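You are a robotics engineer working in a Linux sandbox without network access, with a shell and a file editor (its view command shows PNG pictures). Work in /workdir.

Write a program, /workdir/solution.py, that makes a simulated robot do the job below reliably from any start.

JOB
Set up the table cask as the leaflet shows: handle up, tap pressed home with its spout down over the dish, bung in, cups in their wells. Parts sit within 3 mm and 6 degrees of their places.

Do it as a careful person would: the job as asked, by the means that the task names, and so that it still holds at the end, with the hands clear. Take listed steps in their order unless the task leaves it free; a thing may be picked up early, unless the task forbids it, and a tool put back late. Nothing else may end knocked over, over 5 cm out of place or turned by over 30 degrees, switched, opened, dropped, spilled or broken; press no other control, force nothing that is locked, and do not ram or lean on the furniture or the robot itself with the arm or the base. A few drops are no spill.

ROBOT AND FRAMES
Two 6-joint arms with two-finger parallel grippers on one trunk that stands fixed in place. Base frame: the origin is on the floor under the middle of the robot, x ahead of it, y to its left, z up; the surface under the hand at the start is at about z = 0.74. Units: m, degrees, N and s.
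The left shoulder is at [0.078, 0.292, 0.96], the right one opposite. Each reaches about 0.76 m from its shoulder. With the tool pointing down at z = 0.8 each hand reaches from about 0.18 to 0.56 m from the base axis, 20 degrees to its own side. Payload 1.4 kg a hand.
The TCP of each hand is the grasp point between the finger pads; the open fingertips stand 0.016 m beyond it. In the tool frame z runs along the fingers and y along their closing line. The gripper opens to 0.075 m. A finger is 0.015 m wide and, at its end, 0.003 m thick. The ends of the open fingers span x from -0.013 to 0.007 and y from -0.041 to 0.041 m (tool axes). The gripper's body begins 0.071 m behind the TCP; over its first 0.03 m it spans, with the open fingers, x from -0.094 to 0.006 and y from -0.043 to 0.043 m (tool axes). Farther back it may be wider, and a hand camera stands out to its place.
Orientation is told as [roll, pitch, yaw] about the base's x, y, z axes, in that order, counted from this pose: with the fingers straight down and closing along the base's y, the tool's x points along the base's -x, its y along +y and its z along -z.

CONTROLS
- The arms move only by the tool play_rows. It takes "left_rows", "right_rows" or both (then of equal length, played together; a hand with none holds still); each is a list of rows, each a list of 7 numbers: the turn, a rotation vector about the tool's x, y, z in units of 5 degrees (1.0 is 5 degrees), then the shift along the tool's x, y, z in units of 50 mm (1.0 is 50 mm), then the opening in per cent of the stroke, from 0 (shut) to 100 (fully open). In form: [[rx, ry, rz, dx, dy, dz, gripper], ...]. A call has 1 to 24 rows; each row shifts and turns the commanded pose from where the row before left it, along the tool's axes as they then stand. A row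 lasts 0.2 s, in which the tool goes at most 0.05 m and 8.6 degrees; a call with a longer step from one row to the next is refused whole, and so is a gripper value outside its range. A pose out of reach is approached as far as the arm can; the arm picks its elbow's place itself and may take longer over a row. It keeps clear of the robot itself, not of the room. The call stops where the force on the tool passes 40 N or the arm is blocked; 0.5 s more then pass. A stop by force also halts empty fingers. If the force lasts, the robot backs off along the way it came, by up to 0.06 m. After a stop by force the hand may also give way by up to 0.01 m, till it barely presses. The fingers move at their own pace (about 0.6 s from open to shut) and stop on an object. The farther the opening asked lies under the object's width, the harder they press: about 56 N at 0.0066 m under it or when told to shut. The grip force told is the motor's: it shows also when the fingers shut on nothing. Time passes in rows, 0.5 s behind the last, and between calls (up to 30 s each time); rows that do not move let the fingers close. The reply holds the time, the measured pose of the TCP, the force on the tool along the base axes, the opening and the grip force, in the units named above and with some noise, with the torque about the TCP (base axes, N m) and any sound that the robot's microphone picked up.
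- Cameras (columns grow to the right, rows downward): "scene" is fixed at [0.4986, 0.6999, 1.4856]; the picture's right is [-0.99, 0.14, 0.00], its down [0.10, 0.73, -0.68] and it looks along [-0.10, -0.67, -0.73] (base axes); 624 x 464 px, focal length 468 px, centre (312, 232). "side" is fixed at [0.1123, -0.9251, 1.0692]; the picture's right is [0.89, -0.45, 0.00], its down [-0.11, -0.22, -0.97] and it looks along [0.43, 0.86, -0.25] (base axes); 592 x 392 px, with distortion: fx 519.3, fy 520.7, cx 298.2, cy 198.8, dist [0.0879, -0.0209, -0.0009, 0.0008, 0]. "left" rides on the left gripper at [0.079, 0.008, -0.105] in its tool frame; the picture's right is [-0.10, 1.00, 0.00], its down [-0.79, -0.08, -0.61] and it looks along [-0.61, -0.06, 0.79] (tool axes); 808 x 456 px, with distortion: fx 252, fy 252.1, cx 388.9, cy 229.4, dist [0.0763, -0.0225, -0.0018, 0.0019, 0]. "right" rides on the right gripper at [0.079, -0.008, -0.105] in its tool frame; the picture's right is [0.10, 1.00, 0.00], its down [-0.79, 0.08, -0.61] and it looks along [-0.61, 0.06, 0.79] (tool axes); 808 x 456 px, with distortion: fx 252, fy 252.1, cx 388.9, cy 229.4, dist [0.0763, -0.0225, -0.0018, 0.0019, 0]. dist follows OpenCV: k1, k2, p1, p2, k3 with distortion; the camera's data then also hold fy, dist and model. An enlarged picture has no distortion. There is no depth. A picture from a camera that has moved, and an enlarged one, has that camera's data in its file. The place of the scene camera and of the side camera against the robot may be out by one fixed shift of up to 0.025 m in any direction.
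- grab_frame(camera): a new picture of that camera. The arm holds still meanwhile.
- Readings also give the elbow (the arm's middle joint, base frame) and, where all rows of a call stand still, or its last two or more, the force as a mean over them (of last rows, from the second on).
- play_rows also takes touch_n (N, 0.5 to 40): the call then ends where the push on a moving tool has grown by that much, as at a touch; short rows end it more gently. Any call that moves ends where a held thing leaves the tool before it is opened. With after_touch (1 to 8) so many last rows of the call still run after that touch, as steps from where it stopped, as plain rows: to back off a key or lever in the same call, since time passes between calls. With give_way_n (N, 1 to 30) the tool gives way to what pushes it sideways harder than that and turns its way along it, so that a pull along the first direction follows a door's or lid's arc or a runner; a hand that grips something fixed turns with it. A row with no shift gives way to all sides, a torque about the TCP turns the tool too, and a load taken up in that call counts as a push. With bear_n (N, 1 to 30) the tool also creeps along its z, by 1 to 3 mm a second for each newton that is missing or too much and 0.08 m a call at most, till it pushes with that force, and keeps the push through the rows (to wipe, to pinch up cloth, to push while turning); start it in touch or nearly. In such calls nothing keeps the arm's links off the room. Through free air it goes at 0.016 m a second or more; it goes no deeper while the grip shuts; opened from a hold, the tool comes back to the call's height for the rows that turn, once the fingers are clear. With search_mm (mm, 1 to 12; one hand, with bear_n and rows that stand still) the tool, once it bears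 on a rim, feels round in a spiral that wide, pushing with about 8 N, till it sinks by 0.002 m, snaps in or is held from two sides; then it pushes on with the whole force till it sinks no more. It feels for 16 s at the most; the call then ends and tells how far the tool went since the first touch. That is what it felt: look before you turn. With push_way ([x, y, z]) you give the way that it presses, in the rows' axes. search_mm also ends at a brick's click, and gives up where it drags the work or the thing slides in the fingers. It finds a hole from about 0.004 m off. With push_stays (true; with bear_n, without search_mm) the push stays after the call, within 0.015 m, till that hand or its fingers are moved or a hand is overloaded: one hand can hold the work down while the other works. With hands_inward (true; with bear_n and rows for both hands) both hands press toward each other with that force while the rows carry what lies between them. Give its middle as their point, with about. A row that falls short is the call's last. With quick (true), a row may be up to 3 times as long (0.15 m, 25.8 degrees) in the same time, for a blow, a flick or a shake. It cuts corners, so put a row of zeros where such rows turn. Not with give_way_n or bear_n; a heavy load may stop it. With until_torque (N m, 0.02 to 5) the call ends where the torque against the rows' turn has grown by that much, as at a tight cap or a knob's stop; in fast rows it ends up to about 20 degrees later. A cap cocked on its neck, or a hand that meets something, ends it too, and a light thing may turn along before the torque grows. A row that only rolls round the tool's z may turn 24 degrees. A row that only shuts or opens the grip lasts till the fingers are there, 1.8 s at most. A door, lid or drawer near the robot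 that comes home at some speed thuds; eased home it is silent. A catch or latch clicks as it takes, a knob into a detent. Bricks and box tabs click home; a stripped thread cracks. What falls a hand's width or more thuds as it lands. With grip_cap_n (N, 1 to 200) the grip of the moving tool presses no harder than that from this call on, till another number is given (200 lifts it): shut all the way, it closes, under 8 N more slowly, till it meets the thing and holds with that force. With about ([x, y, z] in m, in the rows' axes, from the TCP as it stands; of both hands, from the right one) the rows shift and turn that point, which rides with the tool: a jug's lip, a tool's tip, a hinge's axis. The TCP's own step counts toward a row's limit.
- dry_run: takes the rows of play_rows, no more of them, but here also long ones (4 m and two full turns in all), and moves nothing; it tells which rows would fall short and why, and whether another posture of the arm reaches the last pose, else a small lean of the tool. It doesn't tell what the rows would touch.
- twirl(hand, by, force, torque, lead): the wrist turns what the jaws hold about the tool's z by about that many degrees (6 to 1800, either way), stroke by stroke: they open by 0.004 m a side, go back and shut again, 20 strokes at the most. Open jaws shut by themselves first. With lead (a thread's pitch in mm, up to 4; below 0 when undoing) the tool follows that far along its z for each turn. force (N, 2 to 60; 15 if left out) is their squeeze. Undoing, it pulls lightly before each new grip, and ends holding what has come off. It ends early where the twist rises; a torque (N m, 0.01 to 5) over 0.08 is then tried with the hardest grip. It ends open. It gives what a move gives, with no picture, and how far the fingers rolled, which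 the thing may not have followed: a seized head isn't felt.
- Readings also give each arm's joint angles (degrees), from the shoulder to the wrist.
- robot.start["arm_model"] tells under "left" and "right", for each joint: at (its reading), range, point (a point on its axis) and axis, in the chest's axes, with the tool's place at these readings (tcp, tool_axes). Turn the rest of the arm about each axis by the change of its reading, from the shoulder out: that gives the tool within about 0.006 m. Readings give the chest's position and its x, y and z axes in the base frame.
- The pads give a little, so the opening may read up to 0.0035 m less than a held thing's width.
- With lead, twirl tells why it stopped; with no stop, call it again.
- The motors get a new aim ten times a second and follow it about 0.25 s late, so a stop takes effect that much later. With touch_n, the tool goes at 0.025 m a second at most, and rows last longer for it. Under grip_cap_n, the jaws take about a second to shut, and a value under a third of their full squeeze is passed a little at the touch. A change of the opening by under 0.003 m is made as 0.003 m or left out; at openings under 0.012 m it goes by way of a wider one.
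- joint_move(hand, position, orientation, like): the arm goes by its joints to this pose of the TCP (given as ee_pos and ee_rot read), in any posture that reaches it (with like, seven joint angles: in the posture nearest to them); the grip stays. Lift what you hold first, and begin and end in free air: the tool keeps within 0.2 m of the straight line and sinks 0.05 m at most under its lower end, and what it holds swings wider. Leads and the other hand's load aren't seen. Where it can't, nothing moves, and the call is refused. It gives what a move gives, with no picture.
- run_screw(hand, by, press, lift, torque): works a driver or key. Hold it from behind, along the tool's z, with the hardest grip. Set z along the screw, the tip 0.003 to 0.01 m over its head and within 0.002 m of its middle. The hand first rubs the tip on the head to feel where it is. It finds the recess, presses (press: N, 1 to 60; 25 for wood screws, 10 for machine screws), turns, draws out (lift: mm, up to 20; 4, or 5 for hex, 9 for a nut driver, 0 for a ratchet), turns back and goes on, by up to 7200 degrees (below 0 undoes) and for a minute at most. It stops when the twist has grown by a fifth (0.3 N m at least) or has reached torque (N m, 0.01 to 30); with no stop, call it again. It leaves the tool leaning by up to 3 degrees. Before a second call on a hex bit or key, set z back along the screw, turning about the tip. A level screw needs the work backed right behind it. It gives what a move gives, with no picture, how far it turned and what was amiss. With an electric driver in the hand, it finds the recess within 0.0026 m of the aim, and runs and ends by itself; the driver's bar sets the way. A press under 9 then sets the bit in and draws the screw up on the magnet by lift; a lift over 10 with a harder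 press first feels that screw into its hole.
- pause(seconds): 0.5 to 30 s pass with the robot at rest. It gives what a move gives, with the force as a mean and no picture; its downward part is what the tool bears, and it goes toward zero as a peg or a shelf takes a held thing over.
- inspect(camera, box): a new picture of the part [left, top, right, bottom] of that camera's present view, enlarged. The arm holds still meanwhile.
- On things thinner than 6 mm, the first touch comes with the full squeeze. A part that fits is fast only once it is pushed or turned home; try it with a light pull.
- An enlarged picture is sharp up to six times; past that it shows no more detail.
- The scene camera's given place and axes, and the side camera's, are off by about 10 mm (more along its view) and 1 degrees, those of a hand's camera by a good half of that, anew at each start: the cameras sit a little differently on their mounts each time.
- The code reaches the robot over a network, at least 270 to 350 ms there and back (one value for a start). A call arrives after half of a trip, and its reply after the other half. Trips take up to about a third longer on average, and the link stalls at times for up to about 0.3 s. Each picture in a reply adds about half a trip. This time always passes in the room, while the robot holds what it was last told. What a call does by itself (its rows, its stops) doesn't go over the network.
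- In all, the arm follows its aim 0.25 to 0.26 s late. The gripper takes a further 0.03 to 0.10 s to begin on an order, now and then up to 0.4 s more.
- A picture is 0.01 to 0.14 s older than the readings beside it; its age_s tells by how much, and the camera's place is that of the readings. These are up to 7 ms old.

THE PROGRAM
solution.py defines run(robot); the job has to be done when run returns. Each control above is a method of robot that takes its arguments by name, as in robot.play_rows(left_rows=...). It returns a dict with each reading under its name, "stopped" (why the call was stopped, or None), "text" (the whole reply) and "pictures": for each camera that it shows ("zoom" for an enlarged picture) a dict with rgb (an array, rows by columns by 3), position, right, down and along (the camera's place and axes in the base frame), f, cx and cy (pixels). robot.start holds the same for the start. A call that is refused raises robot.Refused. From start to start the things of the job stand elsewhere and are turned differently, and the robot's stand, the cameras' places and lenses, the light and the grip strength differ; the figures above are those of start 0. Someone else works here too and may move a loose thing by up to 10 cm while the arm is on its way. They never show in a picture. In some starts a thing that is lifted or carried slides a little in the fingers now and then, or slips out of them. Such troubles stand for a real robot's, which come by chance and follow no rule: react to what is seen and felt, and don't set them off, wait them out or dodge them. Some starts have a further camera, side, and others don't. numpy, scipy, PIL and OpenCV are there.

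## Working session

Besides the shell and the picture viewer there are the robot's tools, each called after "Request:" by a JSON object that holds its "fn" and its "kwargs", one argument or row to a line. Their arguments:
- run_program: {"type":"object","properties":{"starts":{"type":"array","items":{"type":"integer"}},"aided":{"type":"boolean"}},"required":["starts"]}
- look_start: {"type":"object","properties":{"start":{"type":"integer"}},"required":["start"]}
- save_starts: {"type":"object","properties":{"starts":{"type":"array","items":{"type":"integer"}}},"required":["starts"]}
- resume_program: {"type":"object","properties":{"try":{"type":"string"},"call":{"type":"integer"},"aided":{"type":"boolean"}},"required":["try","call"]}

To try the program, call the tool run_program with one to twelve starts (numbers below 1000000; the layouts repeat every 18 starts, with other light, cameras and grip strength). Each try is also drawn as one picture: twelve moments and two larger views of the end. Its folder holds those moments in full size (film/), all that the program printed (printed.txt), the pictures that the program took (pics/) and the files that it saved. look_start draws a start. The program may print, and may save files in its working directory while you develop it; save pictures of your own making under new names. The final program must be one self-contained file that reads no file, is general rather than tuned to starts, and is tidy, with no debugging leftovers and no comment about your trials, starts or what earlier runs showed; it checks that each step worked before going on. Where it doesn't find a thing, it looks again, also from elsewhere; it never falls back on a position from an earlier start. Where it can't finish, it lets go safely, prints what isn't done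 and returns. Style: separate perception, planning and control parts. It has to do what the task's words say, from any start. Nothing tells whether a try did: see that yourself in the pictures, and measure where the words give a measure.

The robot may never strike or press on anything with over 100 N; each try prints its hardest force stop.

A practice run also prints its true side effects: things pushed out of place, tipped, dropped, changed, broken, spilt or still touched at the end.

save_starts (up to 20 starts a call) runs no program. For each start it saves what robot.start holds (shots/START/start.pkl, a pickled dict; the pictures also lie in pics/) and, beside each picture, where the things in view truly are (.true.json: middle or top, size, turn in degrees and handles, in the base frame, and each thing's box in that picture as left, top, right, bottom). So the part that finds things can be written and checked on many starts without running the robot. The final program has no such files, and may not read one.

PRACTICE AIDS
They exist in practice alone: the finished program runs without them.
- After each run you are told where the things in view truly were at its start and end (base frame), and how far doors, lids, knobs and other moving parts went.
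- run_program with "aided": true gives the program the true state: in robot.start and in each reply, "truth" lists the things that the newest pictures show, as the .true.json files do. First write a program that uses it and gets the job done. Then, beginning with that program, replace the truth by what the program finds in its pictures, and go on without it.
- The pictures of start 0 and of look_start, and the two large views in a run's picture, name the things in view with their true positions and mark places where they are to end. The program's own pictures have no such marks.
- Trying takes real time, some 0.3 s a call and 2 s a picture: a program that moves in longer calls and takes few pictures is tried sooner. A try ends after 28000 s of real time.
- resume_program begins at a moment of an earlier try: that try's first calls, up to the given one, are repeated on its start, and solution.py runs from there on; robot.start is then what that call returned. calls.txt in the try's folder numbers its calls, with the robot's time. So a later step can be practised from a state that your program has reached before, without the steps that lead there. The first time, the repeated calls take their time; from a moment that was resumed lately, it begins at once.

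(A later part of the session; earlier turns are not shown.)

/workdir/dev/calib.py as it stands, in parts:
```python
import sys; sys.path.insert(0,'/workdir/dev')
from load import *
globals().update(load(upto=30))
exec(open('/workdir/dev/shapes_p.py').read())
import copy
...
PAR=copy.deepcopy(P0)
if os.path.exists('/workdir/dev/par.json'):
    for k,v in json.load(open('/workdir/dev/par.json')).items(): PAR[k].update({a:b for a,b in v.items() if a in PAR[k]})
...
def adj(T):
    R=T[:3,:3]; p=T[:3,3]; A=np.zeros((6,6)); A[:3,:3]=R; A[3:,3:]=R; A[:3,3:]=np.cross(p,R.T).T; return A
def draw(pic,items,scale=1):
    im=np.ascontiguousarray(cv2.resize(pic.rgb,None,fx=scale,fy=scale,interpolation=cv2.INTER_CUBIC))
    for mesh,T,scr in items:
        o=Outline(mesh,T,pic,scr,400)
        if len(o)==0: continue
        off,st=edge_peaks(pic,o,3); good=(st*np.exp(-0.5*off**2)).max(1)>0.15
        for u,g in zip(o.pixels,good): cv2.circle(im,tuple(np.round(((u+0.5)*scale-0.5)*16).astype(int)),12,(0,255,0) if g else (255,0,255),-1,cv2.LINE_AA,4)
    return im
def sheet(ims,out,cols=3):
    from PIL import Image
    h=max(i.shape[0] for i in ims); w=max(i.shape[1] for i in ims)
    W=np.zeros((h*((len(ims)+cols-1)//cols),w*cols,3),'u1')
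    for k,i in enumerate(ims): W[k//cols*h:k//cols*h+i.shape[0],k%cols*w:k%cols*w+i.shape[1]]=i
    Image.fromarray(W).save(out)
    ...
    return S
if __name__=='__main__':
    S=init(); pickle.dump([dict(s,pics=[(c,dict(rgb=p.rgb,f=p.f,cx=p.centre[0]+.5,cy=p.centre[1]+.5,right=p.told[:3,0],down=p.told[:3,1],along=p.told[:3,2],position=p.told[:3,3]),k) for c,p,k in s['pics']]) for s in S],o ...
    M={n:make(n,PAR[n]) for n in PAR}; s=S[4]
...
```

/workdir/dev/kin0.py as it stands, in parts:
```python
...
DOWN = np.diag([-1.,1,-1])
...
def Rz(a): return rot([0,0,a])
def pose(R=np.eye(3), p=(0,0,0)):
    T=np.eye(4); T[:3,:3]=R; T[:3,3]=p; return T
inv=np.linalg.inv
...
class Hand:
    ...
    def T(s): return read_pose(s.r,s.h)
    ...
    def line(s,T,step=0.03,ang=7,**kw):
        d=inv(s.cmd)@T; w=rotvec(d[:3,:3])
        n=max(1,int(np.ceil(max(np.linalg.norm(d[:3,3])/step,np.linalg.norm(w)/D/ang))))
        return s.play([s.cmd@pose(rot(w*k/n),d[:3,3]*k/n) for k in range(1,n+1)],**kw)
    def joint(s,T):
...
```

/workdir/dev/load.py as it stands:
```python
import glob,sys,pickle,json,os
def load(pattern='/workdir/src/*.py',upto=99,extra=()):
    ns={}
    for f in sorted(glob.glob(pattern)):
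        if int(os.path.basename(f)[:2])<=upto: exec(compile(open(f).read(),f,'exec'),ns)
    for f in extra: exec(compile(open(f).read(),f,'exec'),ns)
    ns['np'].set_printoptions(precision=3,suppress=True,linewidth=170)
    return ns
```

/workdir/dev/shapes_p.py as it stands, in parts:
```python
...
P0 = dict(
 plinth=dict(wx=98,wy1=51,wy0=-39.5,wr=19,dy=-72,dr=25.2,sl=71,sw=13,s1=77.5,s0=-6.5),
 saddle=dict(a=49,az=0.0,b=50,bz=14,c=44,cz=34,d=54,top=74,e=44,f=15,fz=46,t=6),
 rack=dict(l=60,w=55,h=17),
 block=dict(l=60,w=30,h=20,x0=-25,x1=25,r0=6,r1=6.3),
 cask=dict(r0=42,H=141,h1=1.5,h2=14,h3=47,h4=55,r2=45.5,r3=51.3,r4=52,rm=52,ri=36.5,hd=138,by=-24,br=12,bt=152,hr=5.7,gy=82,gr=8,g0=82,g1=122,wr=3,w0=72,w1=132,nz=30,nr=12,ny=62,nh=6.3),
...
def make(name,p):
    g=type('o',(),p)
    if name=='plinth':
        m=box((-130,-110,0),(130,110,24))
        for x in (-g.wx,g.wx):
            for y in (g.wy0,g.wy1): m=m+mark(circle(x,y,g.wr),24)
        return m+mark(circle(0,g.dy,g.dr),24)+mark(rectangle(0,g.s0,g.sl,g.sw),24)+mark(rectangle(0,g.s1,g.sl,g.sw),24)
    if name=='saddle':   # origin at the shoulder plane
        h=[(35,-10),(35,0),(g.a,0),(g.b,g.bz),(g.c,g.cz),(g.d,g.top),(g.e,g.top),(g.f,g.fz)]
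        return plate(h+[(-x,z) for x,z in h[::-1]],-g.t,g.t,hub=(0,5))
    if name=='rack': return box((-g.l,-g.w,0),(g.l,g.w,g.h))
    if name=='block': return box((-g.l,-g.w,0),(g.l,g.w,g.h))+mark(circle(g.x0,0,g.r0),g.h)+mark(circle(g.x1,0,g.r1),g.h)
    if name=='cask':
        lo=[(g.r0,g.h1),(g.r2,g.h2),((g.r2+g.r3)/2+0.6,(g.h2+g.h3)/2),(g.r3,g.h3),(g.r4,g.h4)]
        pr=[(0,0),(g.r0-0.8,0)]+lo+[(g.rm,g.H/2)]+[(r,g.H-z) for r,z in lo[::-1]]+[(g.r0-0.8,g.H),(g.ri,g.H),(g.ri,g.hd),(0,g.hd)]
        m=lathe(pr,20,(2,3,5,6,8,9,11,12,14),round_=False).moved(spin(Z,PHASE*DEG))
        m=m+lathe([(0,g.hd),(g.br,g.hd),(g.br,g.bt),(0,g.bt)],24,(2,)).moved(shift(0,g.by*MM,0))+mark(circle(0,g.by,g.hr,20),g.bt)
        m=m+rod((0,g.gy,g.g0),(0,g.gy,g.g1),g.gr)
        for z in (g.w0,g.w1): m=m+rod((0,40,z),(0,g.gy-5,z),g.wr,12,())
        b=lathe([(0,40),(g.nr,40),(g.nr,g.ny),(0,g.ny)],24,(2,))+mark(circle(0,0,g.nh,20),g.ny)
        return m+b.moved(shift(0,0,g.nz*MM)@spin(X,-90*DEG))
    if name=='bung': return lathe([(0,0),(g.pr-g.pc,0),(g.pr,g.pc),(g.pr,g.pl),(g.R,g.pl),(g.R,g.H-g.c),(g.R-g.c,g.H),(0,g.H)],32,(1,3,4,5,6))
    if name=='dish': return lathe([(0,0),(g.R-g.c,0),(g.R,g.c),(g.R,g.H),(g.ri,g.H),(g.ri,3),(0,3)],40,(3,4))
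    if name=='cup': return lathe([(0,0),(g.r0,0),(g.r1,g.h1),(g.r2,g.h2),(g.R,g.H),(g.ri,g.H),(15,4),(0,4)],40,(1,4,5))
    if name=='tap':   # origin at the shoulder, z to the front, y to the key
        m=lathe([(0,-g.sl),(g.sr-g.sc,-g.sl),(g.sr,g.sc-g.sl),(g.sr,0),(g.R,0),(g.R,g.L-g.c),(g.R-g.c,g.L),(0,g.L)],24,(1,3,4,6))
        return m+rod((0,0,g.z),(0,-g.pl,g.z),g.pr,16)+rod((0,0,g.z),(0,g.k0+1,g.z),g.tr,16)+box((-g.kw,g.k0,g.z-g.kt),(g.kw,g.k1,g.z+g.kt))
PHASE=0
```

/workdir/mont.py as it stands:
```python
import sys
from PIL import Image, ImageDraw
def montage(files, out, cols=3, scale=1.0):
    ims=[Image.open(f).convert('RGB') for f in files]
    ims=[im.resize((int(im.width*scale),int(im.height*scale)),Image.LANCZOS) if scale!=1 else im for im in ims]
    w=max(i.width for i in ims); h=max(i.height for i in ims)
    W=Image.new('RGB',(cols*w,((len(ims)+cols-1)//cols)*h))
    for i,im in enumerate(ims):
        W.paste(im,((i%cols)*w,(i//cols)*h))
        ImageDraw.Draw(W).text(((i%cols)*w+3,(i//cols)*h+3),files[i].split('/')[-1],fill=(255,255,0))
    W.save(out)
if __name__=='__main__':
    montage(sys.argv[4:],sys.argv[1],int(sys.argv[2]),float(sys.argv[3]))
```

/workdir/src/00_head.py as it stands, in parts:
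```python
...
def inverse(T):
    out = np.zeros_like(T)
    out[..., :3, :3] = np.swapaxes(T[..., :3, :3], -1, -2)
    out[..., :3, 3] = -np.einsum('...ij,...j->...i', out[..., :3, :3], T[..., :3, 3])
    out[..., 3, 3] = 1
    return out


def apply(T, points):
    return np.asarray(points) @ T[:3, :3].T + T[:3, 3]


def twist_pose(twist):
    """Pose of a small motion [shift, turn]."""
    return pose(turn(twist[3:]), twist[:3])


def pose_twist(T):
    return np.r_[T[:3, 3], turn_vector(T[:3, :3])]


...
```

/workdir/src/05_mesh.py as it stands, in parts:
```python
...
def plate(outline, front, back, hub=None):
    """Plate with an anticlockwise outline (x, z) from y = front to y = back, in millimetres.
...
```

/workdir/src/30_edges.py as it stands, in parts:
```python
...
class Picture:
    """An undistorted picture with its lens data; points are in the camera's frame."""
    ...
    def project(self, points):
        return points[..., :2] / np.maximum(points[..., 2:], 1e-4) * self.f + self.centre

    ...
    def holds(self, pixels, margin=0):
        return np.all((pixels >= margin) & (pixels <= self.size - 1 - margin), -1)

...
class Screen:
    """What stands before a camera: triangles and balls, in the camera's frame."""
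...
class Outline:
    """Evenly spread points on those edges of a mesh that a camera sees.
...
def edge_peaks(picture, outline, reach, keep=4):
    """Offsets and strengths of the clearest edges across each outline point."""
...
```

View /tmp/a.png

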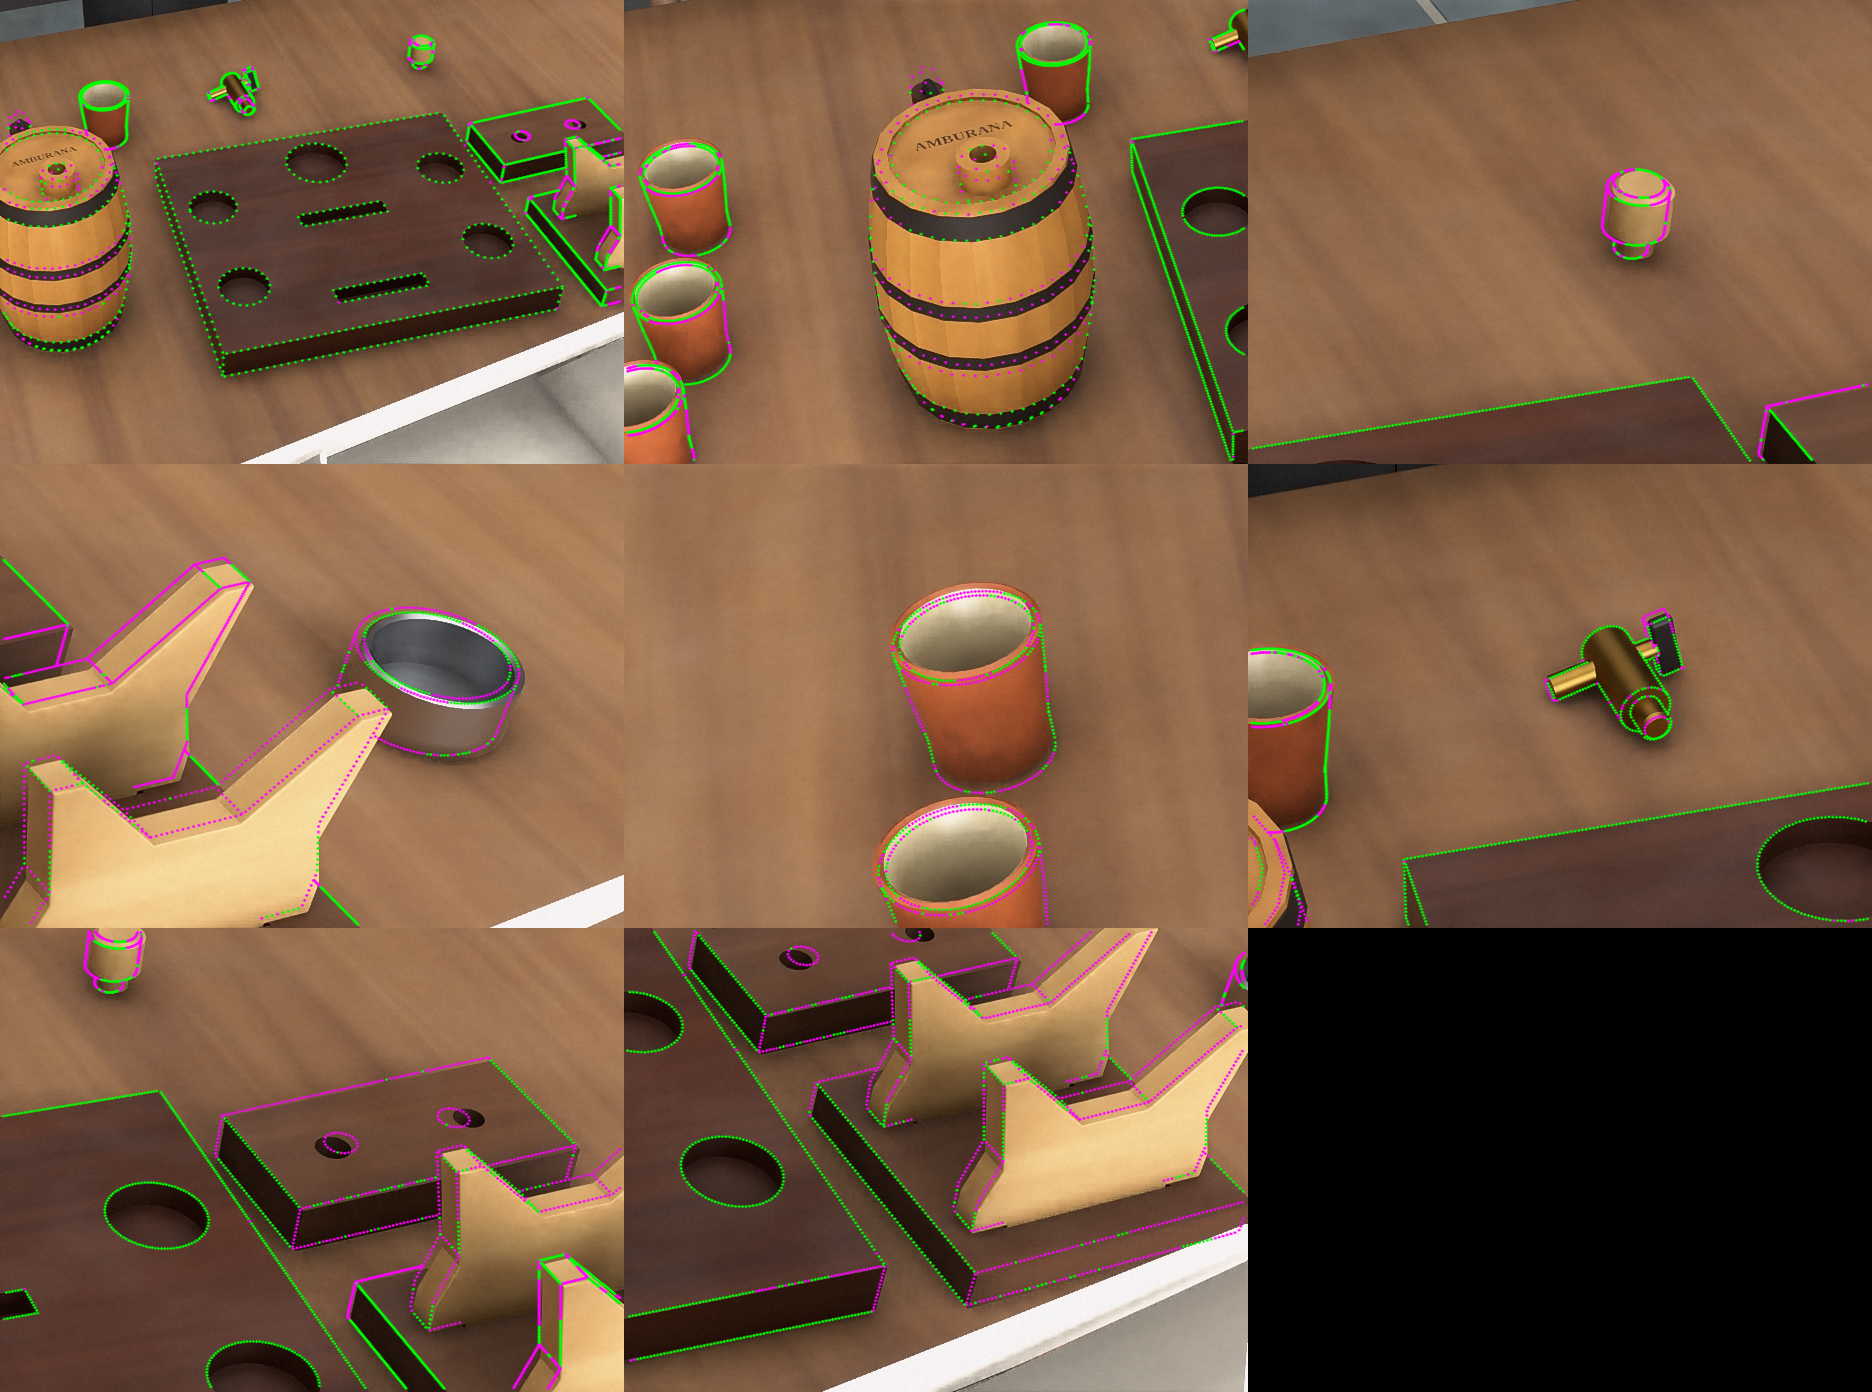

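```bash
cd /workdir && cat > dev/bundle.py <<'EOF'
import os; os.environ['OMP_NUM_THREADS']='1'; os.environ['OPENBLAS_NUM_THREADS']='1'
import sys; sys.path.insert(0,'/workdir/dev')
exec(open('/workdir/dev/calib.py').read().split("if __name__")[0])
S=pickle.load(open('/tmp/S.pkl','rb'))
RAW=[s['pics'] for s in S]
for s in S: s['pics']=[(c,Picture(p),k) for c,p,k in s['pics']]
if len(sys.argv)>2: PHASE=float(sys.argv[2])
idx={}; n=0
for a in PAR:
    for b in PAR[a]: idx[a,b]=n; n+=1
NP=n
for i,s in enumerate(S):
    for c in s['cams']: idx[i,c]=n; n+=6
    for j,t in enumerate(s['things']): idx[i,j]=n; n+=6
for it,width in enumerate(eval(sys.argv[1])):
    M={a:make(a,PAR[a]) for a in PAR}; dM={}
    for a in PAR:
        dM[a]=np.array([(make(a,dict(PAR[a],**{b:PAR[a][b]+0.01})).ends-M[a].ends)/0.01 for b in PAR[a]])
    H=np.zeros((n,n)); g=np.zeros(n); stat={a:[] for a in PAR}
    for (a,b) in list(idx)[:NP]: k=idx[a,b]; H[k,k]+=1/2**2; g[k]+=(P0[a][b]-PAR[a][b])/2**2
    for i,s in enumerate(S):
        for c in s['cams']: k=idx[i,c]; H[k:k+6,k:k+6]+=np.eye(6)
        for j,t in enumerate(s['things']):
            k=idx[i,j]
            if t['n']=='tap': W=np.diag([1e4]*3+[10]*3); e=np.zeros(6)
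            else:
                W=np.diag(1/np.array([.0004,.0004,1e-5,1e-4,1e-4,.4*DEG])**2); e=pose_twist(inverse(t['T'])@t['G'][0])
                if t['n']=='saddle': W[3,3]=1/(1*DEG)**2; W[2,2]=1/.0003**2
            H[k:k+6,k:k+6]+=W; g[k:k+6]+=W@e
        for cam,pic,_ in s['pics']:
            C=inverse(s['cams'][cam]); vis=[j for j,t in enumerate(s['things']) if pic.holds(pic.project((C@t['T'])[:3,3]),-250)]
            for j in vis:
                t=s['things'][j]; a=t['n']; T=C@t['T']
                if pic.f/T[2,3]<1500 and a not in ('plinth','cask'): continue
                scr=Screen(np.concatenate([np.zeros((0,3,3))]+[apply(C@s['things'][u]['T'],M[s['things'][u]['n']].triangles) for u in vis if u!=j]))
                o=Outline(M[a],T,pic,scr,500)
                if len(o)<20: continue
                off,st=edge_peaks(pic,o,int(3*width)+1); odds=st*np.exp(-0.5*(off/width)**2); kk=np.arange(len(o)),odds.argmax(1)
                w=odds[kk]/(odds[kk]+0.2)*min(1,o.length/8/len(o))/0.5**2; r=off[kk]
                Jo=o.slope_across; Jc=-Jo@adj(inverse(T))
                d=dM[a][:,o.line]; d=d[:,:,0]+(d[:,:,1]-d[:,:,0])*o.part[:,None]
                Jp=np.einsum('ni,pni->np',Jo[:,:3],d)
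                J=np.c_[Jp,Jc,Jo]; cols=np.r_[[idx[a,b] for b in PAR[a]],idx[i,cam]+np.arange(6),idx[i,j]+np.arange(6)]
                H[np.ix_(cols,cols)]+=(J.T*w)@J; g[cols]+=(J.T*w)@r; stat[a].append((np.mean(odds[kk]>0.15),np.sqrt((w*r*r).sum()/max(w.sum(),1e-9))))
    x=np.linalg.solve(H,g); sd=np.sqrt(np.diag(np.linalg.inv(H)))
    for (a,b) in list(idx)[:NP]: PAR[a][b]+=x[idx[a,b]]
    for i,s in enumerate(S):
        for c in s['cams']: k=idx[i,c]; s['cams'][c]=s['cams'][c]@twist_pose(x[k:k+6])
        for j,t in enumerate(s['things']): k=idx[i,j]; t['T']=t['T']@twist_pose(x[k:k+6])
    print(width,{a:np.median(v,0).round(2).tolist() for a,v in stat.items()},flush=True)
for a in PAR: print(a,' '.join(f'{b}={v:.2f}'+(f'({sd[idx[a,b]]:.1f})' if sd[idx[a,b]]>0.1 else '') for b,v in PAR[a].items()))
json.dump(PAR,open('/workdir/dev/par.json','w'))
pickle.dump([dict(s,pics=r) for s,r in zip(S,RAW)],open('/tmp/S.pkl','wb'))
M={a:make(a,PAR[a]) for a in PAR}; ims=[]
for i,cam,nm in ((0,'side','cask'),(2,'scene','cask'),(3,'scene','cask'),(2,'scene','rack'),(2,'scene','bung'),(2,'scene','tap'),(1,'scene','tap'),(0,'side','cup'),(1,'scene','dish')):
    s=S[i]; C=inverse(s['cams'][cam]); pic=[p for c,p,k in s['pics'] if c==cam and s['things'][k]['n']==nm][0]
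    ims.append(draw(pic,[(M[t['n']],C@t['T'],Screen(np.concatenate([apply(C@u['T'],M[u['n']].triangles) for u in s['things'] if u is not t]))) for t in s['things']]))
sheet(ims,'/tmp/a.png')
for s in S:
    for t in s['things']:
        if t['n']=='tap': print('tap',t['T'][:3,3],t['T'][2,:3])
        if t['n']=='saddle': print('sad',pose_twist(inverse(t['G'][0])@t['T'])/np.r_[[MM]*3,[DEG]*3])
EOF
time python3 dev/bundle.py "[5,5,4,4,3,3,2,2,1.5,1.2,1,1]"
```

```text
5 {'plinth': [0.99, 0.92], 'saddle': [0.94, 3.2], 'rack': [0.96, 1.86], 'block': [0.96, 2.0], 'cask': [0.93, 3.56], 'bung': [0.94, 2.51], 'dish': [0.99, 2.5], 'cup': [1.0, 2.28], 'tap': [0.91, 2.42]}
5 {'plinth': [0.99, 0.79], 'saddle': [0.96, 1.26], 'rack': [0.98, 0.73], 'block': [0.98, 1.0], 'cask': [0.95, 2.34], 'bung': [0.98, 1.56], 'dish': [1.0, 2.1], 'cup': [1.0, 1.55], 'tap': [0.92, 2.25]}
4 {'plinth': [0.99, 0.75], 'saddle': [0.97, 0.82], 'rack': [0.97, 0.55], 'block': [0.98, 0.53], 'cask': [0.95, 1.55], 'bung': [0.97, 1.1], 'dish': [0.99, 1.7], 'cup': [1.0, 1.26], 'tap': [0.91, 1.88]}
4 {'plinth': [0.99, 0.75], 'saddle': [0.97, 0.83], 'rack': [0.97, 0.5], 'block': [0.98, 0.51], 'cask': [0.95, 1.41], 'bung': [0.97, 1.03], 'dish': [1.0, 1.64], 'cup': [1.0, 1.2], 'tap': [0.92, 1.87]}
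3 {'plinth': [0.99, 0.68], 'saddle': [0.96, 0.73], 'rack': [0.97, 0.43], 'block': [0.98, 0.41], 'cask': [0.94, 1.09], 'bung': [0.96, 0.8], 'dish': [0.99, 1.44], 'cup': [1.0, 1.09], 'tap': [0.9, 1.58]}
3 {'plinth': [0.99, 0.68], 'saddle': [0.97, 0.73], 'rack': [0.97, 0.43], 'block': [0.98, 0.38], 'cask': [0.95, 1.11], 'bung': [0.96, 0.78], 'dish': [0.99, 1.18], 'cup': [1.0, 1.07], 'tap': [0.9, 1.57]}
2 {'plinth': [0.99, 0.6], 'saddle': [0.96, 0.66], 'rack': [0.96, 0.39], 'block': [0.98, 0.32], 'cask': [0.93, 0.87], 'bung': [0.95, 0.59], 'dish': [0.99, 1.09], 'cup': [0.99, 0.96], 'tap': [0.87, 1.38]}
2 {'plinth': [0.99, 0.58], 'saddle': [0.96, 0.66], 'rack': [0.96, 0.34], 'block': [0.97, 0.31], 'cask': [0.94, 0.81], 'bung': [0.95, 0.58], 'dish': [0.98, 0.98], 'cup': [0.99, 0.95], 'tap': [0.88, 1.23]}
1.5 {'plinth': [0.99, 0.58], 'saddle': [0.96, 0.62], 'rack': [0.96, 0.27], 'block': [0.98, 0.28], 'cask': [0.94, 0.64], 'bung': [0.94, 0.48], 'dish': [0.97, 0.93], 'cup': [0.97, 0.85], 'tap': [0.84, 1.1]}
1.2 {'plinth': [0.98, 0.54], 'saddle': [0.96, 0.57], 'rack': [0.96, 0.27], 'block': [0.97, 0.25], 'cask': [0.92, 0.57], 'bung': [0.93, 0.42], 'dish': [0.95, 0.77], 'cup': [0.94, 0.73], 'tap': [0.77, 0.96]}
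1 {'plinth': [0.97, 0.5], 'saddle': [0.95, 0.53], 'rack': [0.96, 0.27], 'block': [0.97, 0.22], 'cask': [0.92, 0.52], 'bung': [0.92, 0.39], 'dish': [0.91, 0.7], 'cup': [0.92, 0.62], 'tap': [0.77, 0.8]}
1 {'plinth': [0.97, 0.49], 'saddle': [0.95, 0.52], 'rack': [0.96, 0.28], 'block': [0.97, 0.22], 'cask': [0.91, 0.51], 'bung': [0.93, 0.38], 'dish': [0.91, 0.69], 'cup': [0.91, 0.6], 'tap': [0.77, 0.79]}
plinth wx=97.96 wy1=49.99 wy0=-40.04 wr=18.84 dy=-73.05 dr=24.89 sl=70.34 sw=12.41 s1=77.07 s0=-7.00
saddle a=49.79 az=0.00(2.0) b=50.07 bz=11.63(0.1) c=43.92 cz=29.84 d=53.85 top=73.68 e=43.95 f=14.04 fz=43.82 t=5.73
rack l=60.01 w=55.03 h=16.92
block l=60.04 w=30.05 h=19.93 x0=-30.00 x1=30.02 r0=5.83 r1=6.68
cask r0=44.01 H=140.00 h1=0.07 h2=14.05 h3=49.94 h4=58.04 r2=46.91 r3=51.74 r4=52.40 rm=51.86 ri=37.93 hd=138.08 by=-19.94 br=11.95 bt=152.07 hr=12.00 gy=81.92 gr=7.78 g0=78.87(0.1) g1=113.91 wr=0.04 w0=65.30 w1=125.26 nz=31.86 nr=11.94 ny=62.89 nh=6.39
bung pr=6.25 pc=1.40 pl=10.95 R=10.97 H=29.01 c=2.02
dish R=23.96 H=22.03 ri=20.83 c=-0.15
cup r0=17.02 h1=18.39(0.3) r1=18.20 R=20.68 H=45.16 ri=20.55 h2=44.33 r2=21.79
tap sr=5.45 sc=1.52 sl=11.07 R=8.94 L=40.13 c=1.96 z=28.18 pr=4.17 pl=24.28 tr=3.21 k0=14.12 k1=22.81 kw=11.57 kt=1.55
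sad [ 0.015 -0.253  0.114 -0.087  0.001 -0.455]
sad [ 0.093  0.343  0.205 -0.097 -0.002 -0.479]
tap [0.321 0.14  0.745] [ 1.     0.003 -0.016]
sad [-0.568  0.512  1.403  0.311 -0.004  0.421]
sad [ 1.054  0.143 -0.15  -0.042 -0.     0.254]
tap [0.465 0.461 0.749] [0.978 0.207 0.012]
sad [ 0.235 -0.028  0.102  0.03   0.007  0.393]
sad [-0.105 -0.127  0.084 -0.078  0.001  0.378]
tap [0.655 0.13  0.749] [ 0.978  0.206 -0.001]
sad [ 0.467 -0.349 -0.039 -0.121  0.001 -0.096]
sad [ 0.33   0.364  0.025  0.139  0.002 -0.285]
tap [0.505 0.464 0.743] [0.982 0.188 0.01 ]
sad [-0.067  0.182  0.36   0.173 -0.004 -0.1  ]
sad [-0.167  0.16   0.195  0.179 -0.002  0.006]
tap [ 0.316 -0.004  0.749] [0.983 0.182 0.005]
sad [-0.287  0.412  0.209  0.162  0.    -0.009]
sad [ 0.24  -0.004  0.083  0.178  0.001  0.056]
tap [0.453 0.431 0.745] [0.987 0.162 0.011]
real	0m32.395s
user	0m28.410s
sys	0m3.856s
```

View /tmp/a.png

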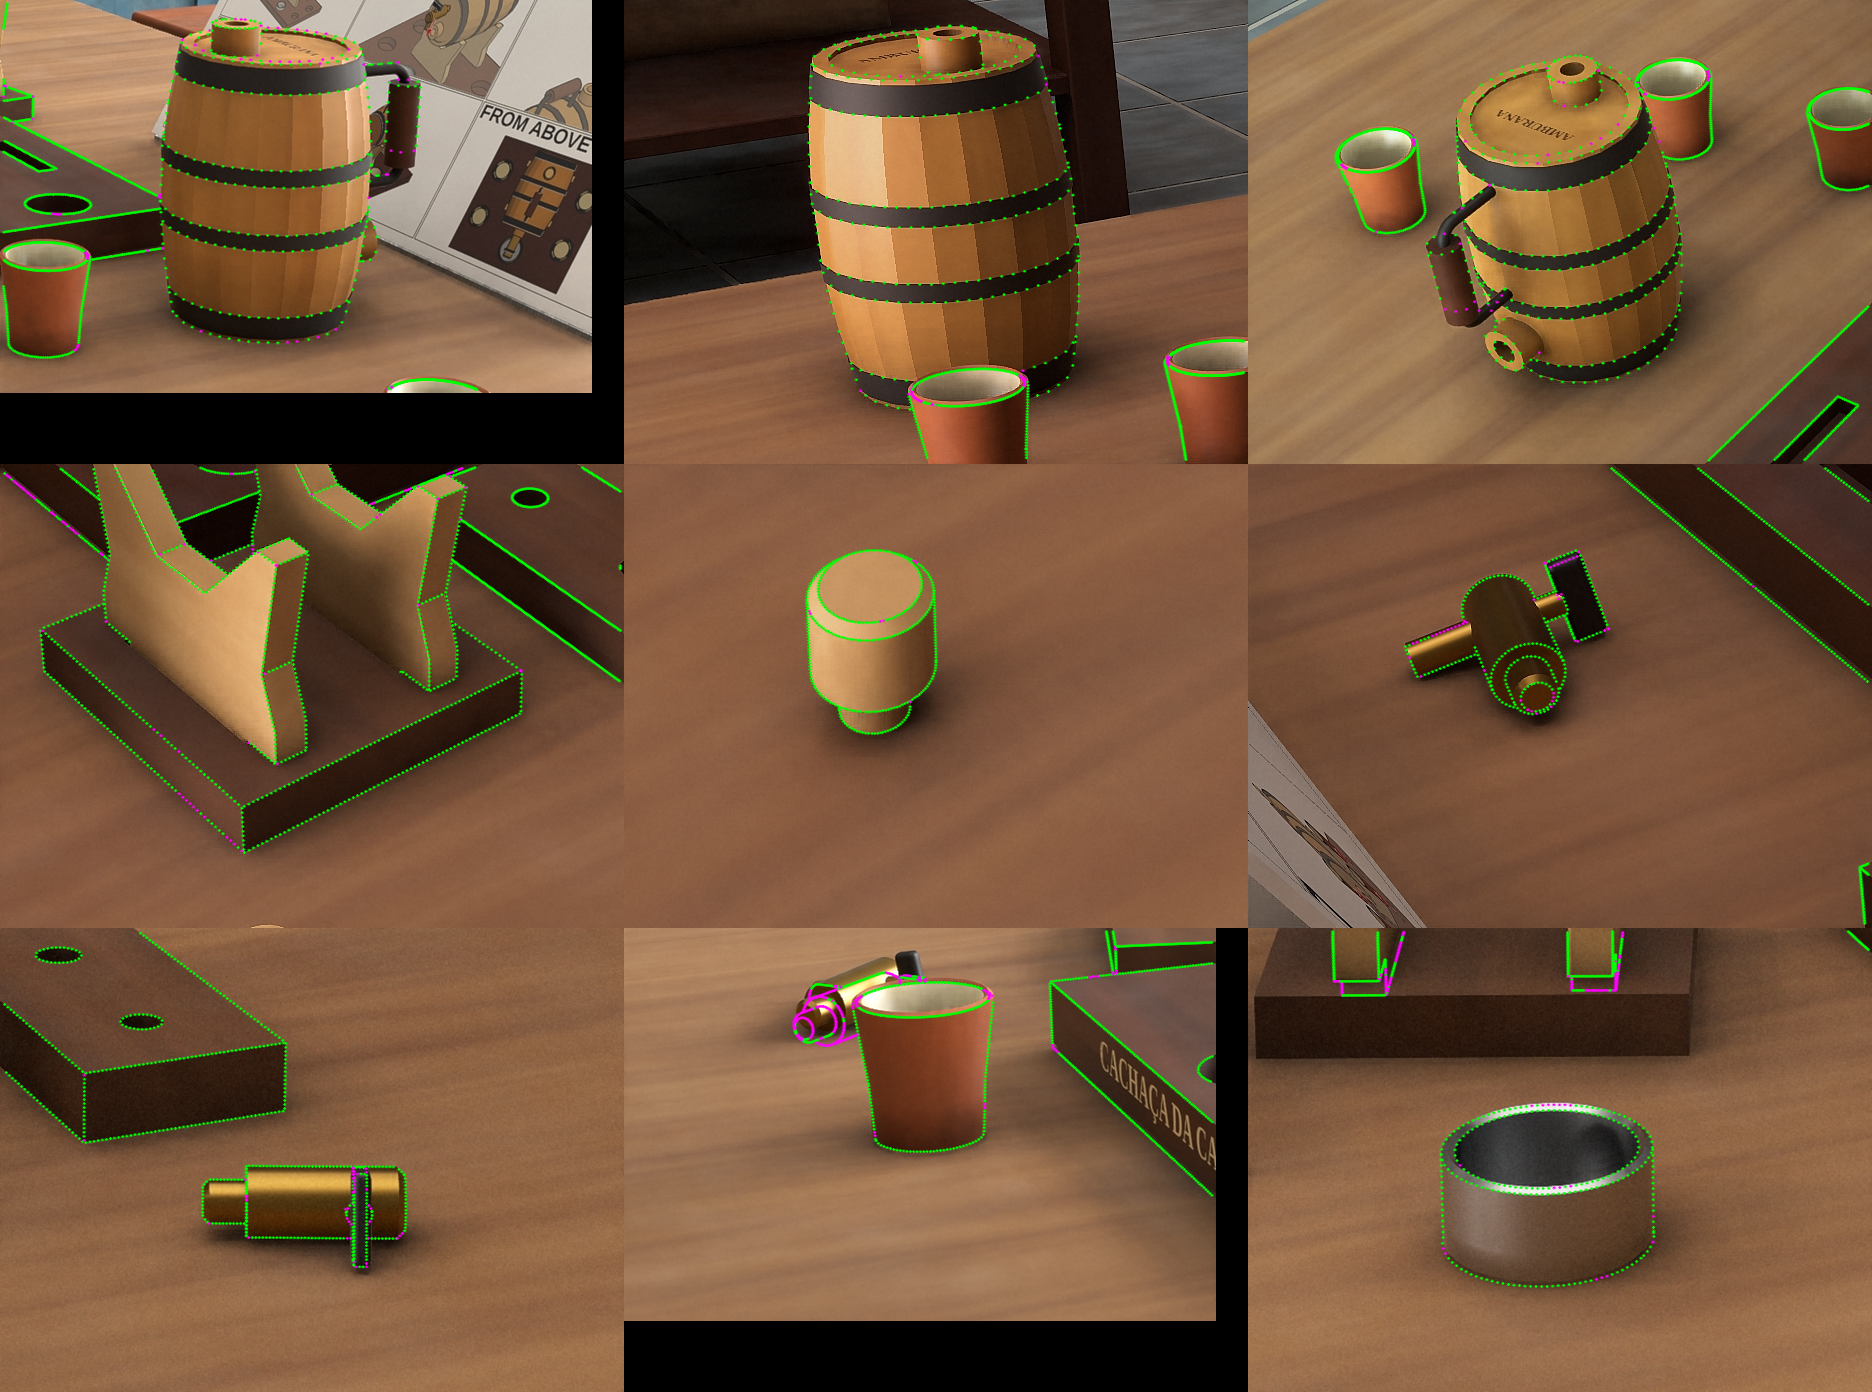

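```bash
cd /workdir && python3 - <<'EOF'
import json,pickle,numpy as np
P=json.load(open('dev/par.json'))
P['cask'].update(hr=5.8,wr=3,w0=62,w1=122,g0=70,g1=114,h1=1.0,r0=44.2)
P['cup'].update(R=21.6,ri=19.3,H=46,h2=32,r2=19.9,h1=16,r1=18,r0=18)
P['tap'].update(kt=2.5,kw=12,k0=14,k1=23)
P['dish'].update(c=0.5)
json.dump(P,open('dev/par.json','w'))
s=open('dev/shapes_p.py').read()
s=s.replace("box((-g.kw,g.k0,g.z-g.kt),(g.kw,g.k1,g.z+g.kt))","key(g)")
s=s.replace("PHASE=0","""PHASE=0
def key(g):
    c=1.2
    h=[(g.kw-c,g.z-g.kt),(g.kw,g.z-g.kt+c),(g.kw,g.z+g.kt-c),(g.kw-c,g.z+g.kt)]
    m=plate(h+[(-x,z) for x,z in h[::-1]],g.k0,g.k1); m.crease[:]=False
    return m
P0['cask'].update(hr=5.8,wr=3,w0=62,w1=122,g0=70,g1=114,h1=1.0,r0=44.2,H=140,h3=50,h4=58,by=-20,nz=32,ny=63,ri=38)
P0['cup'].update(R=21.6,ri=19.3,H=46,h2=32,r2=19.9,h1=16,r1=18,r0=18)
""")
open('dev/shapes_p.py','w').write(s)
S=pickle.load(open('/tmp/S.pkl','rb'))
for s in S:
    for t in s['things']:
        if t['n']=='tap' and t['T'][2,3]<0.7475: t['n0']=1
    s['things']=[t for t in s['things']]
    for t in s['things']:
        if t.get('n0'): t['T'][:3,3]+=[0,0,5]
pickle.dump(S,open('/tmp/S.pkl','wb'))
EOF
time python3 dev/bundle.py "[2,1.5,1.5,1.2,1,1,1]" | grep -v ^sad\ ; python3 - <<'EOF'
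from PIL import Image
im=Image.open('/tmp/a.png')
W=Image.new('RGB',(1872,760))
for k,b in enumerate([(280,0,488,253),(1390,20,1680,373),(790,940,1040,1244)]):
    W.paste(im.crop(b).resize((624,760),Image.LANCZOS),(624*k,0))
W.save('/tmp/b.png')
EOF
```

```text
2 {'plinth': [0.99, 0.57], 'saddle': [0.96, 0.64], 'rack': [0.97, 0.34], 'block': [0.98, 0.28], 'cask': [0.97, 0.74], 'bung': [0.95, 0.57], 'dish': [0.98, 0.96], 'cup': [0.99, 1.04], 'tap': [0.91, 1.05]}
1.5 {'plinth': [0.99, 0.53], 'saddle': [0.96, 0.59], 'rack': [0.96, 0.28], 'block': [0.98, 0.26], 'cask': [0.95, 0.7], 'bung': [0.95, 0.45], 'dish': [0.96, 0.84], 'cup': [0.98, 0.78], 'tap': [0.91, 0.74]}
1.5 {'plinth': [0.99, 0.52], 'saddle': [0.96, 0.59], 'rack': [0.96, 0.28], 'block': [0.98, 0.26], 'cask': [0.95, 0.7], 'bung': [0.95, 0.46], 'dish': [0.97, 0.8], 'cup': [0.98, 0.7], 'tap': [0.91, 0.73]}
1.2 {'plinth': [0.98, 0.47], 'saddle': [0.95, 0.54], 'rack': [0.96, 0.26], 'block': [0.97, 0.23], 'cask': [0.95, 0.62], 'bung': [0.94, 0.4], 'dish': [0.95, 0.74], 'cup': [0.98, 0.63], 'tap': [0.89, 0.66]}
1 {'plinth': [0.97, 0.47], 'saddle': [0.95, 0.53], 'rack': [0.96, 0.25], 'block': [0.97, 0.22], 'cask': [0.93, 0.52], 'bung': [0.92, 0.38], 'dish': [0.93, 0.71], 'cup': [0.96, 0.58], 'tap': [0.87, 0.63]}
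1 {'plinth': [0.97, 0.47], 'saddle': [0.95, 0.54], 'rack': [0.96, 0.25], 'block': [0.97, 0.22], 'cask': [0.93, 0.5], 'bung': [0.92, 0.38], 'dish': [0.92, 0.68], 'cup': [0.96, 0.58], 'tap': [0.88, 0.62]}
1 {'plinth': [0.97, 0.47], 'saddle': [0.95, 0.53], 'rack': [0.96, 0.25], 'block': [0.97, 0.22], 'cask': [0.93, 0.5], 'bung': [0.92, 0.38], 'dish': [0.92, 0.7], 'cup': [0.96, 0.57], 'tap': [0.88, 0.62]}
plinth wx=97.94 wy1=49.96 wy0=-40.05 wr=18.84 dy=-73.05 dr=24.88 sl=70.32 sw=12.41 s1=77.05 s0=-7.03
saddle a=49.84 az=0.00(2.0) b=50.06 bz=11.56(0.1) c=43.92 cz=29.69 d=53.85 top=73.54 e=43.94 f=14.03 fz=43.68 t=5.72
rack l=60.01 w=55.02 h=16.92
block l=60.04 w=30.04 h=19.92 x0=-29.99 x1=30.02 r0=5.83 r1=6.68
cask r0=44.74 H=139.94 h1=1.75 h2=14.02 h3=49.92 h4=58.01 r2=46.88 r3=51.72 r4=52.40 rm=51.84 ri=37.93 hd=138.06 by=-19.94 br=11.96 bt=152.05 hr=5.76 gy=81.98 gr=7.77 g0=69.99 g1=113.89 wr=2.75 w0=62.03 w1=121.98 nz=31.89 nr=11.93 ny=63.04 nh=6.40
bung pr=6.25 pc=1.40 pl=10.97 R=10.98 H=29.03 c=2.03
dish R=23.97 H=22.04 ri=20.82 c=-0.20
cup r0=17.11 h1=17.10(0.4) r1=18.15 R=22.00 H=46.05 ri=18.92 h2=33.11(1.7) r2=20.22(0.2)
tap sr=5.46 sc=1.53 sl=10.96 R=8.92 L=40.02 c=1.96 z=27.94 pr=3.96 pl=24.10 tr=3.46 k0=14.35 k1=22.66 kw=11.78 kt=2.13
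tap [0.321 0.14  5.745] [ 1.     0.003 -0.016]
tap [0.465 0.461 0.749] [0.979 0.204 0.003]
tap [0.655 0.13  0.749] [0.977 0.215 0.003]
tap [0.505 0.464 5.743] [0.982 0.188 0.01 ]
tap [ 0.316 -0.004  0.749] [0.983 0.186 0.008]
tap [0.453 0.431 5.745] [0.987 0.162 0.011]
real	0m17.168s
user	0m14.883s
sys	0m2.231s
```

View /tmp/b.png

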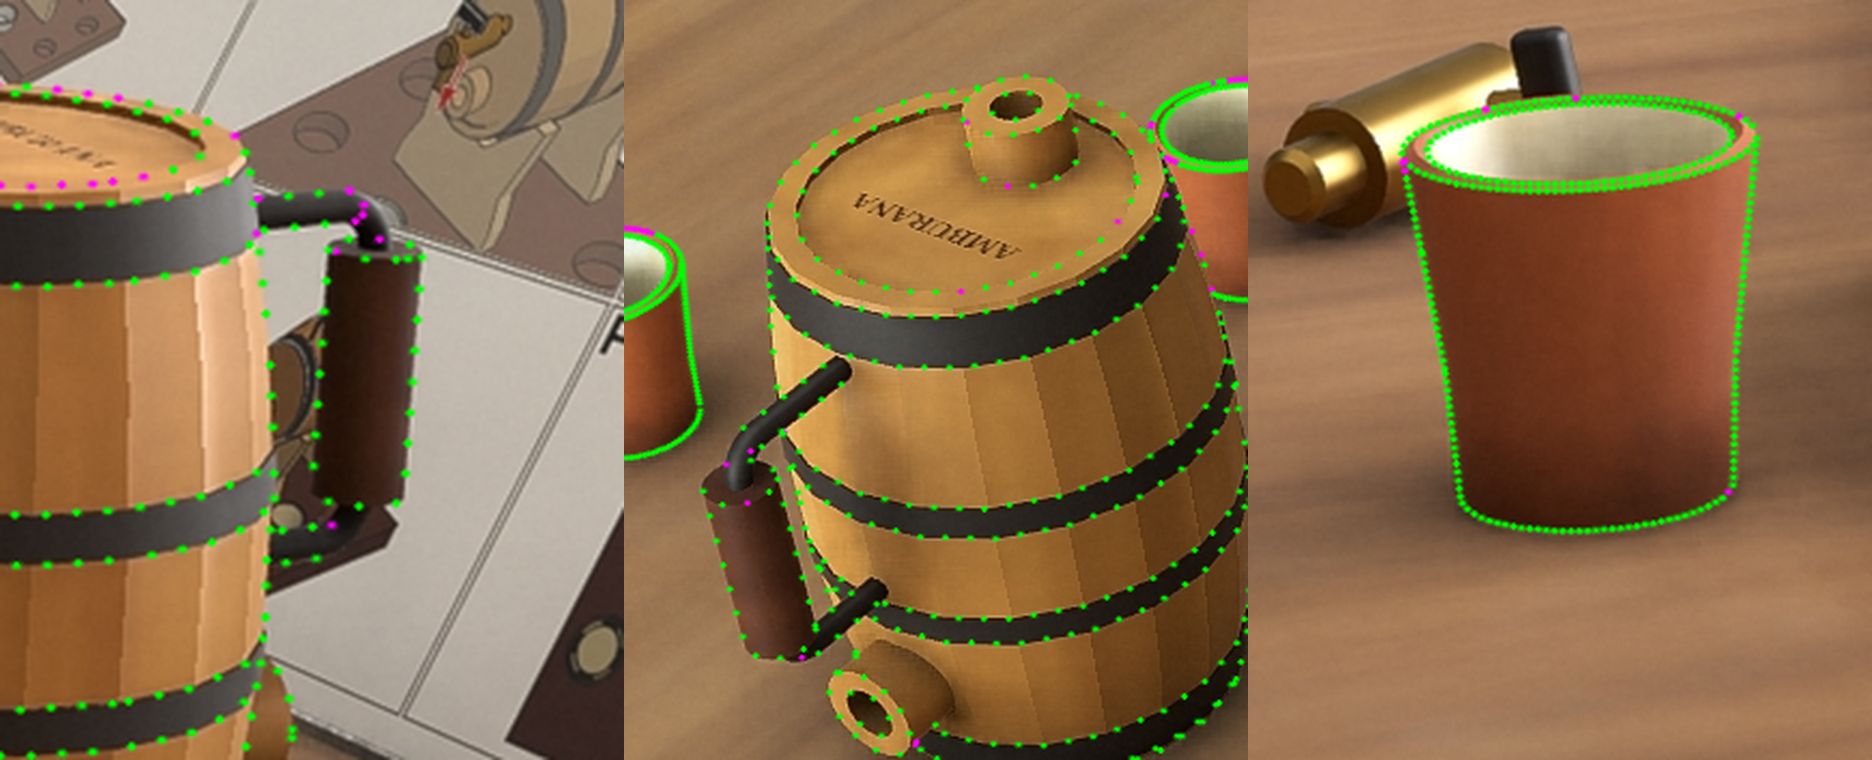

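```bash
cd /workdir
cat > dev/e3.py <<'EOF'
import pickle
def proj(p,X):
    d=np.asarray(X)-p['position']; x=d@p['right']; y=d@p['down']; z=d@p['along']
    return np.array([p['cx']+p['f']*x/z,p['cy']+p['f']*y/z]),z
def zoom(robot,cam,p,X,size):
    u,z=proj(p,X); H,W=p['rgb'].shape[:2]
    h=min(H,max(H/6,p['f']*size/z)); w=h*W/H
    l=np.clip(u[0]-w/2,0,W-w); t=np.clip(u[1]-h/2,0,H-h)
    return robot.inspect(camera=cam,box=[int(l),int(t),int(l+w),int(t+h)])['pictures']['zoom']
def run(robot):
    L=Hand(robot,'left'); out=[]; sc=robot.start['pictures']['scene']
    def rec(tag,z): out.append((tag,{k:v for k,v in L.r.items() if k not in('pictures','text')},z))
    rec('plinth',zoom(robot,'scene',sc,[0.517,0.091,0.752],0.25))
    for g in (100,60,25,0):
        L.grip=g; L.line(L.cmd); L.r=robot.pause(seconds=1)
        rec('own',robot.inspect(camera='left',box=[0,0,808,456])['pictures']['zoom'])
        rec('ownz',robot.inspect(camera='left',box=[235,160,545,335])['pictures']['zoom'])
    for yaw,g in ((-23,100),(-23,0),(67,100),(67,0),(-113,40),(20,100)):
        L.grip=g; L.joint(pose(Rz(yaw*D)@DOWN,[0.45,0.5,0.9])); L.r=robot.pause(seconds=1.5)
        rec('all',zoom(robot,'scene',sc,L.T[:3,3]+[0,0,0.12],0.34))
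        rec('fing',zoom(robot,'scene',sc,L.T[:3,3]+[0,0,0.04],0.14))
    pickle.dump((robot.start,out),open('zooms.pkl','wb'))
EOF
cat dev/kin0.py dev/e3.py > solution.py
```

```text
(no output)
```

Request:
{"fn": "run_program", "kwargs": {
  "starts": [12],
  "aided": true
}}

```text
start 12: the program crashed; ended at 39 s after 33 calls; force stops 0; side effects: none; picture: runs/006_start12/film.png
truly, at the start (base frame, m): cask plinth middle [0.517, 0.091, 0.752], turned -97.0 degrees; cask saddle middle [0.551, 0.355, 0.789], turned -112.0 degrees; cask saddle middle [0.607, 0.333, 0.789], turned -112.0 degrees; table cask middle [0.459, -0.173, 0.816], turned 6.0 degrees; wooden bung middle [0.284, 0.245, 0.754], turned 22.0 degrees; drip dish middle [0.615, 0.504, 0.751], turned -64.0 degrees; tasting cup middle [0.345, -0.115, 0.763], turned -47.0 degrees; tasting cup middle [0.357, -0.241, 0.763], turned -95.0 degrees; tasting cup middle [0.628, -0.283, 0.763], turned 40.0 degrees; tasting cup middle [0.508, -0.32, 0.763], turned -77.0 degrees; brass tap middle [0.452, 0.467, 0.749], turned -112.0 degrees; tap block middle [0.45, 0.33, 0.75], turned -90.0 degrees
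truly, at the end (base frame, m): cask plinth middle [0.517, 0.091, 0.752], turned -97.0 degrees; cask saddle middle [0.551, 0.355, 0.789], turned -112.0 degrees; cask saddle middle [0.607, 0.333, 0.789], turned -112.0 degrees; table cask middle [0.459, -0.173, 0.816], turned 6.0 degrees; wooden bung middle [0.284, 0.245, 0.754], turned 22.0 degrees; drip dish middle [0.615, 0.504, 0.751], turned -64.0 degrees; tasting cup middle [0.345, -0.115, 0.763], turned -47.0 degrees; tasting cup middle [0.357, -0.241, 0.763], turned -95.0 degrees; tasting cup middle [0.628, -0.283, 0.763], turned 40.0 degrees; tasting cup middle [0.508, -0.32, 0.763], turned -77.0 degrees; brass tap middle [0.452, 0.467, 0.749], turned -112.0 degrees; tap block middle [0.45, 0.33, 0.75], turned -90.0 degrees; saddle rack middle [0.579, 0.344, 0.748], turned -112.0 degrees; leaflet middle [0.766, 0.236, 0.873], turned -90.0 degrees
Traceback (most recent call last):
  File "solution.py", line 95, in run
    L.grip=g; L.joint(pose(Rz(yaw*D)@DOWN,[0.45,0.5,0.9])); L.r=robot.pause(seconds=1.5)
              ~~~~~~~^^^^^^^^^^^^^^^^^^^^^^^^^^^^^^^^^^^^^
  File "solution.py", line 69, in joint
    P=[s.cmd]+[fk(s.h,q0+(q1-q0)*k/n) for k in range(1,n+1)]
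                          ~~^~~
TypeError: unsupported operand type(s) for -: 'NoneType' and 'float'
```

```bash
cd /workdir && ls runs/006_start12/pics/*zoom.png | tr '\n' ' '; F=($(ls runs/006_start12/pics/*zoom.png)); python3 mont.py /tmp/a.png 2 1 ${F[1]} ${F[2]} ${F[6]} ${F[8]}; python3 mont.py /tmp/b.png 3 1 ${F[9]} ${F[10]} ${F[12]} ${F[13]} ${F[14]} ${F[16]} ${F[17]} ${F[18]} ${F[20]}
```

```text
runs/006_start12/pics/001_zoom.png runs/006_start12/pics/004_zoom.png runs/006_start12/pics/005_zoom.png runs/006_start12/pics/009_zoom.png runs/006_start12/pics/010_zoom.png runs/006_start12/pics/014_zoom.png runs/006_start12/pics/015_zoom.png runs/006_start12/pics/018_zoom.png runs/006_start12/pics/019_zoom.png runs/006_start12/pics/023_zoom.png runs/006_start12/pics/024_zoom.png runs/006_start12/pics/028_zoom.png runs/006_start12/pics/029_zoom.png runs/006_start12/pics/033_zoom.png runs/006_start12/pics/034_zoom.png runs/006_start12/pics/038_zoom.png runs/006_start12/pics/039_zoom.png 
```

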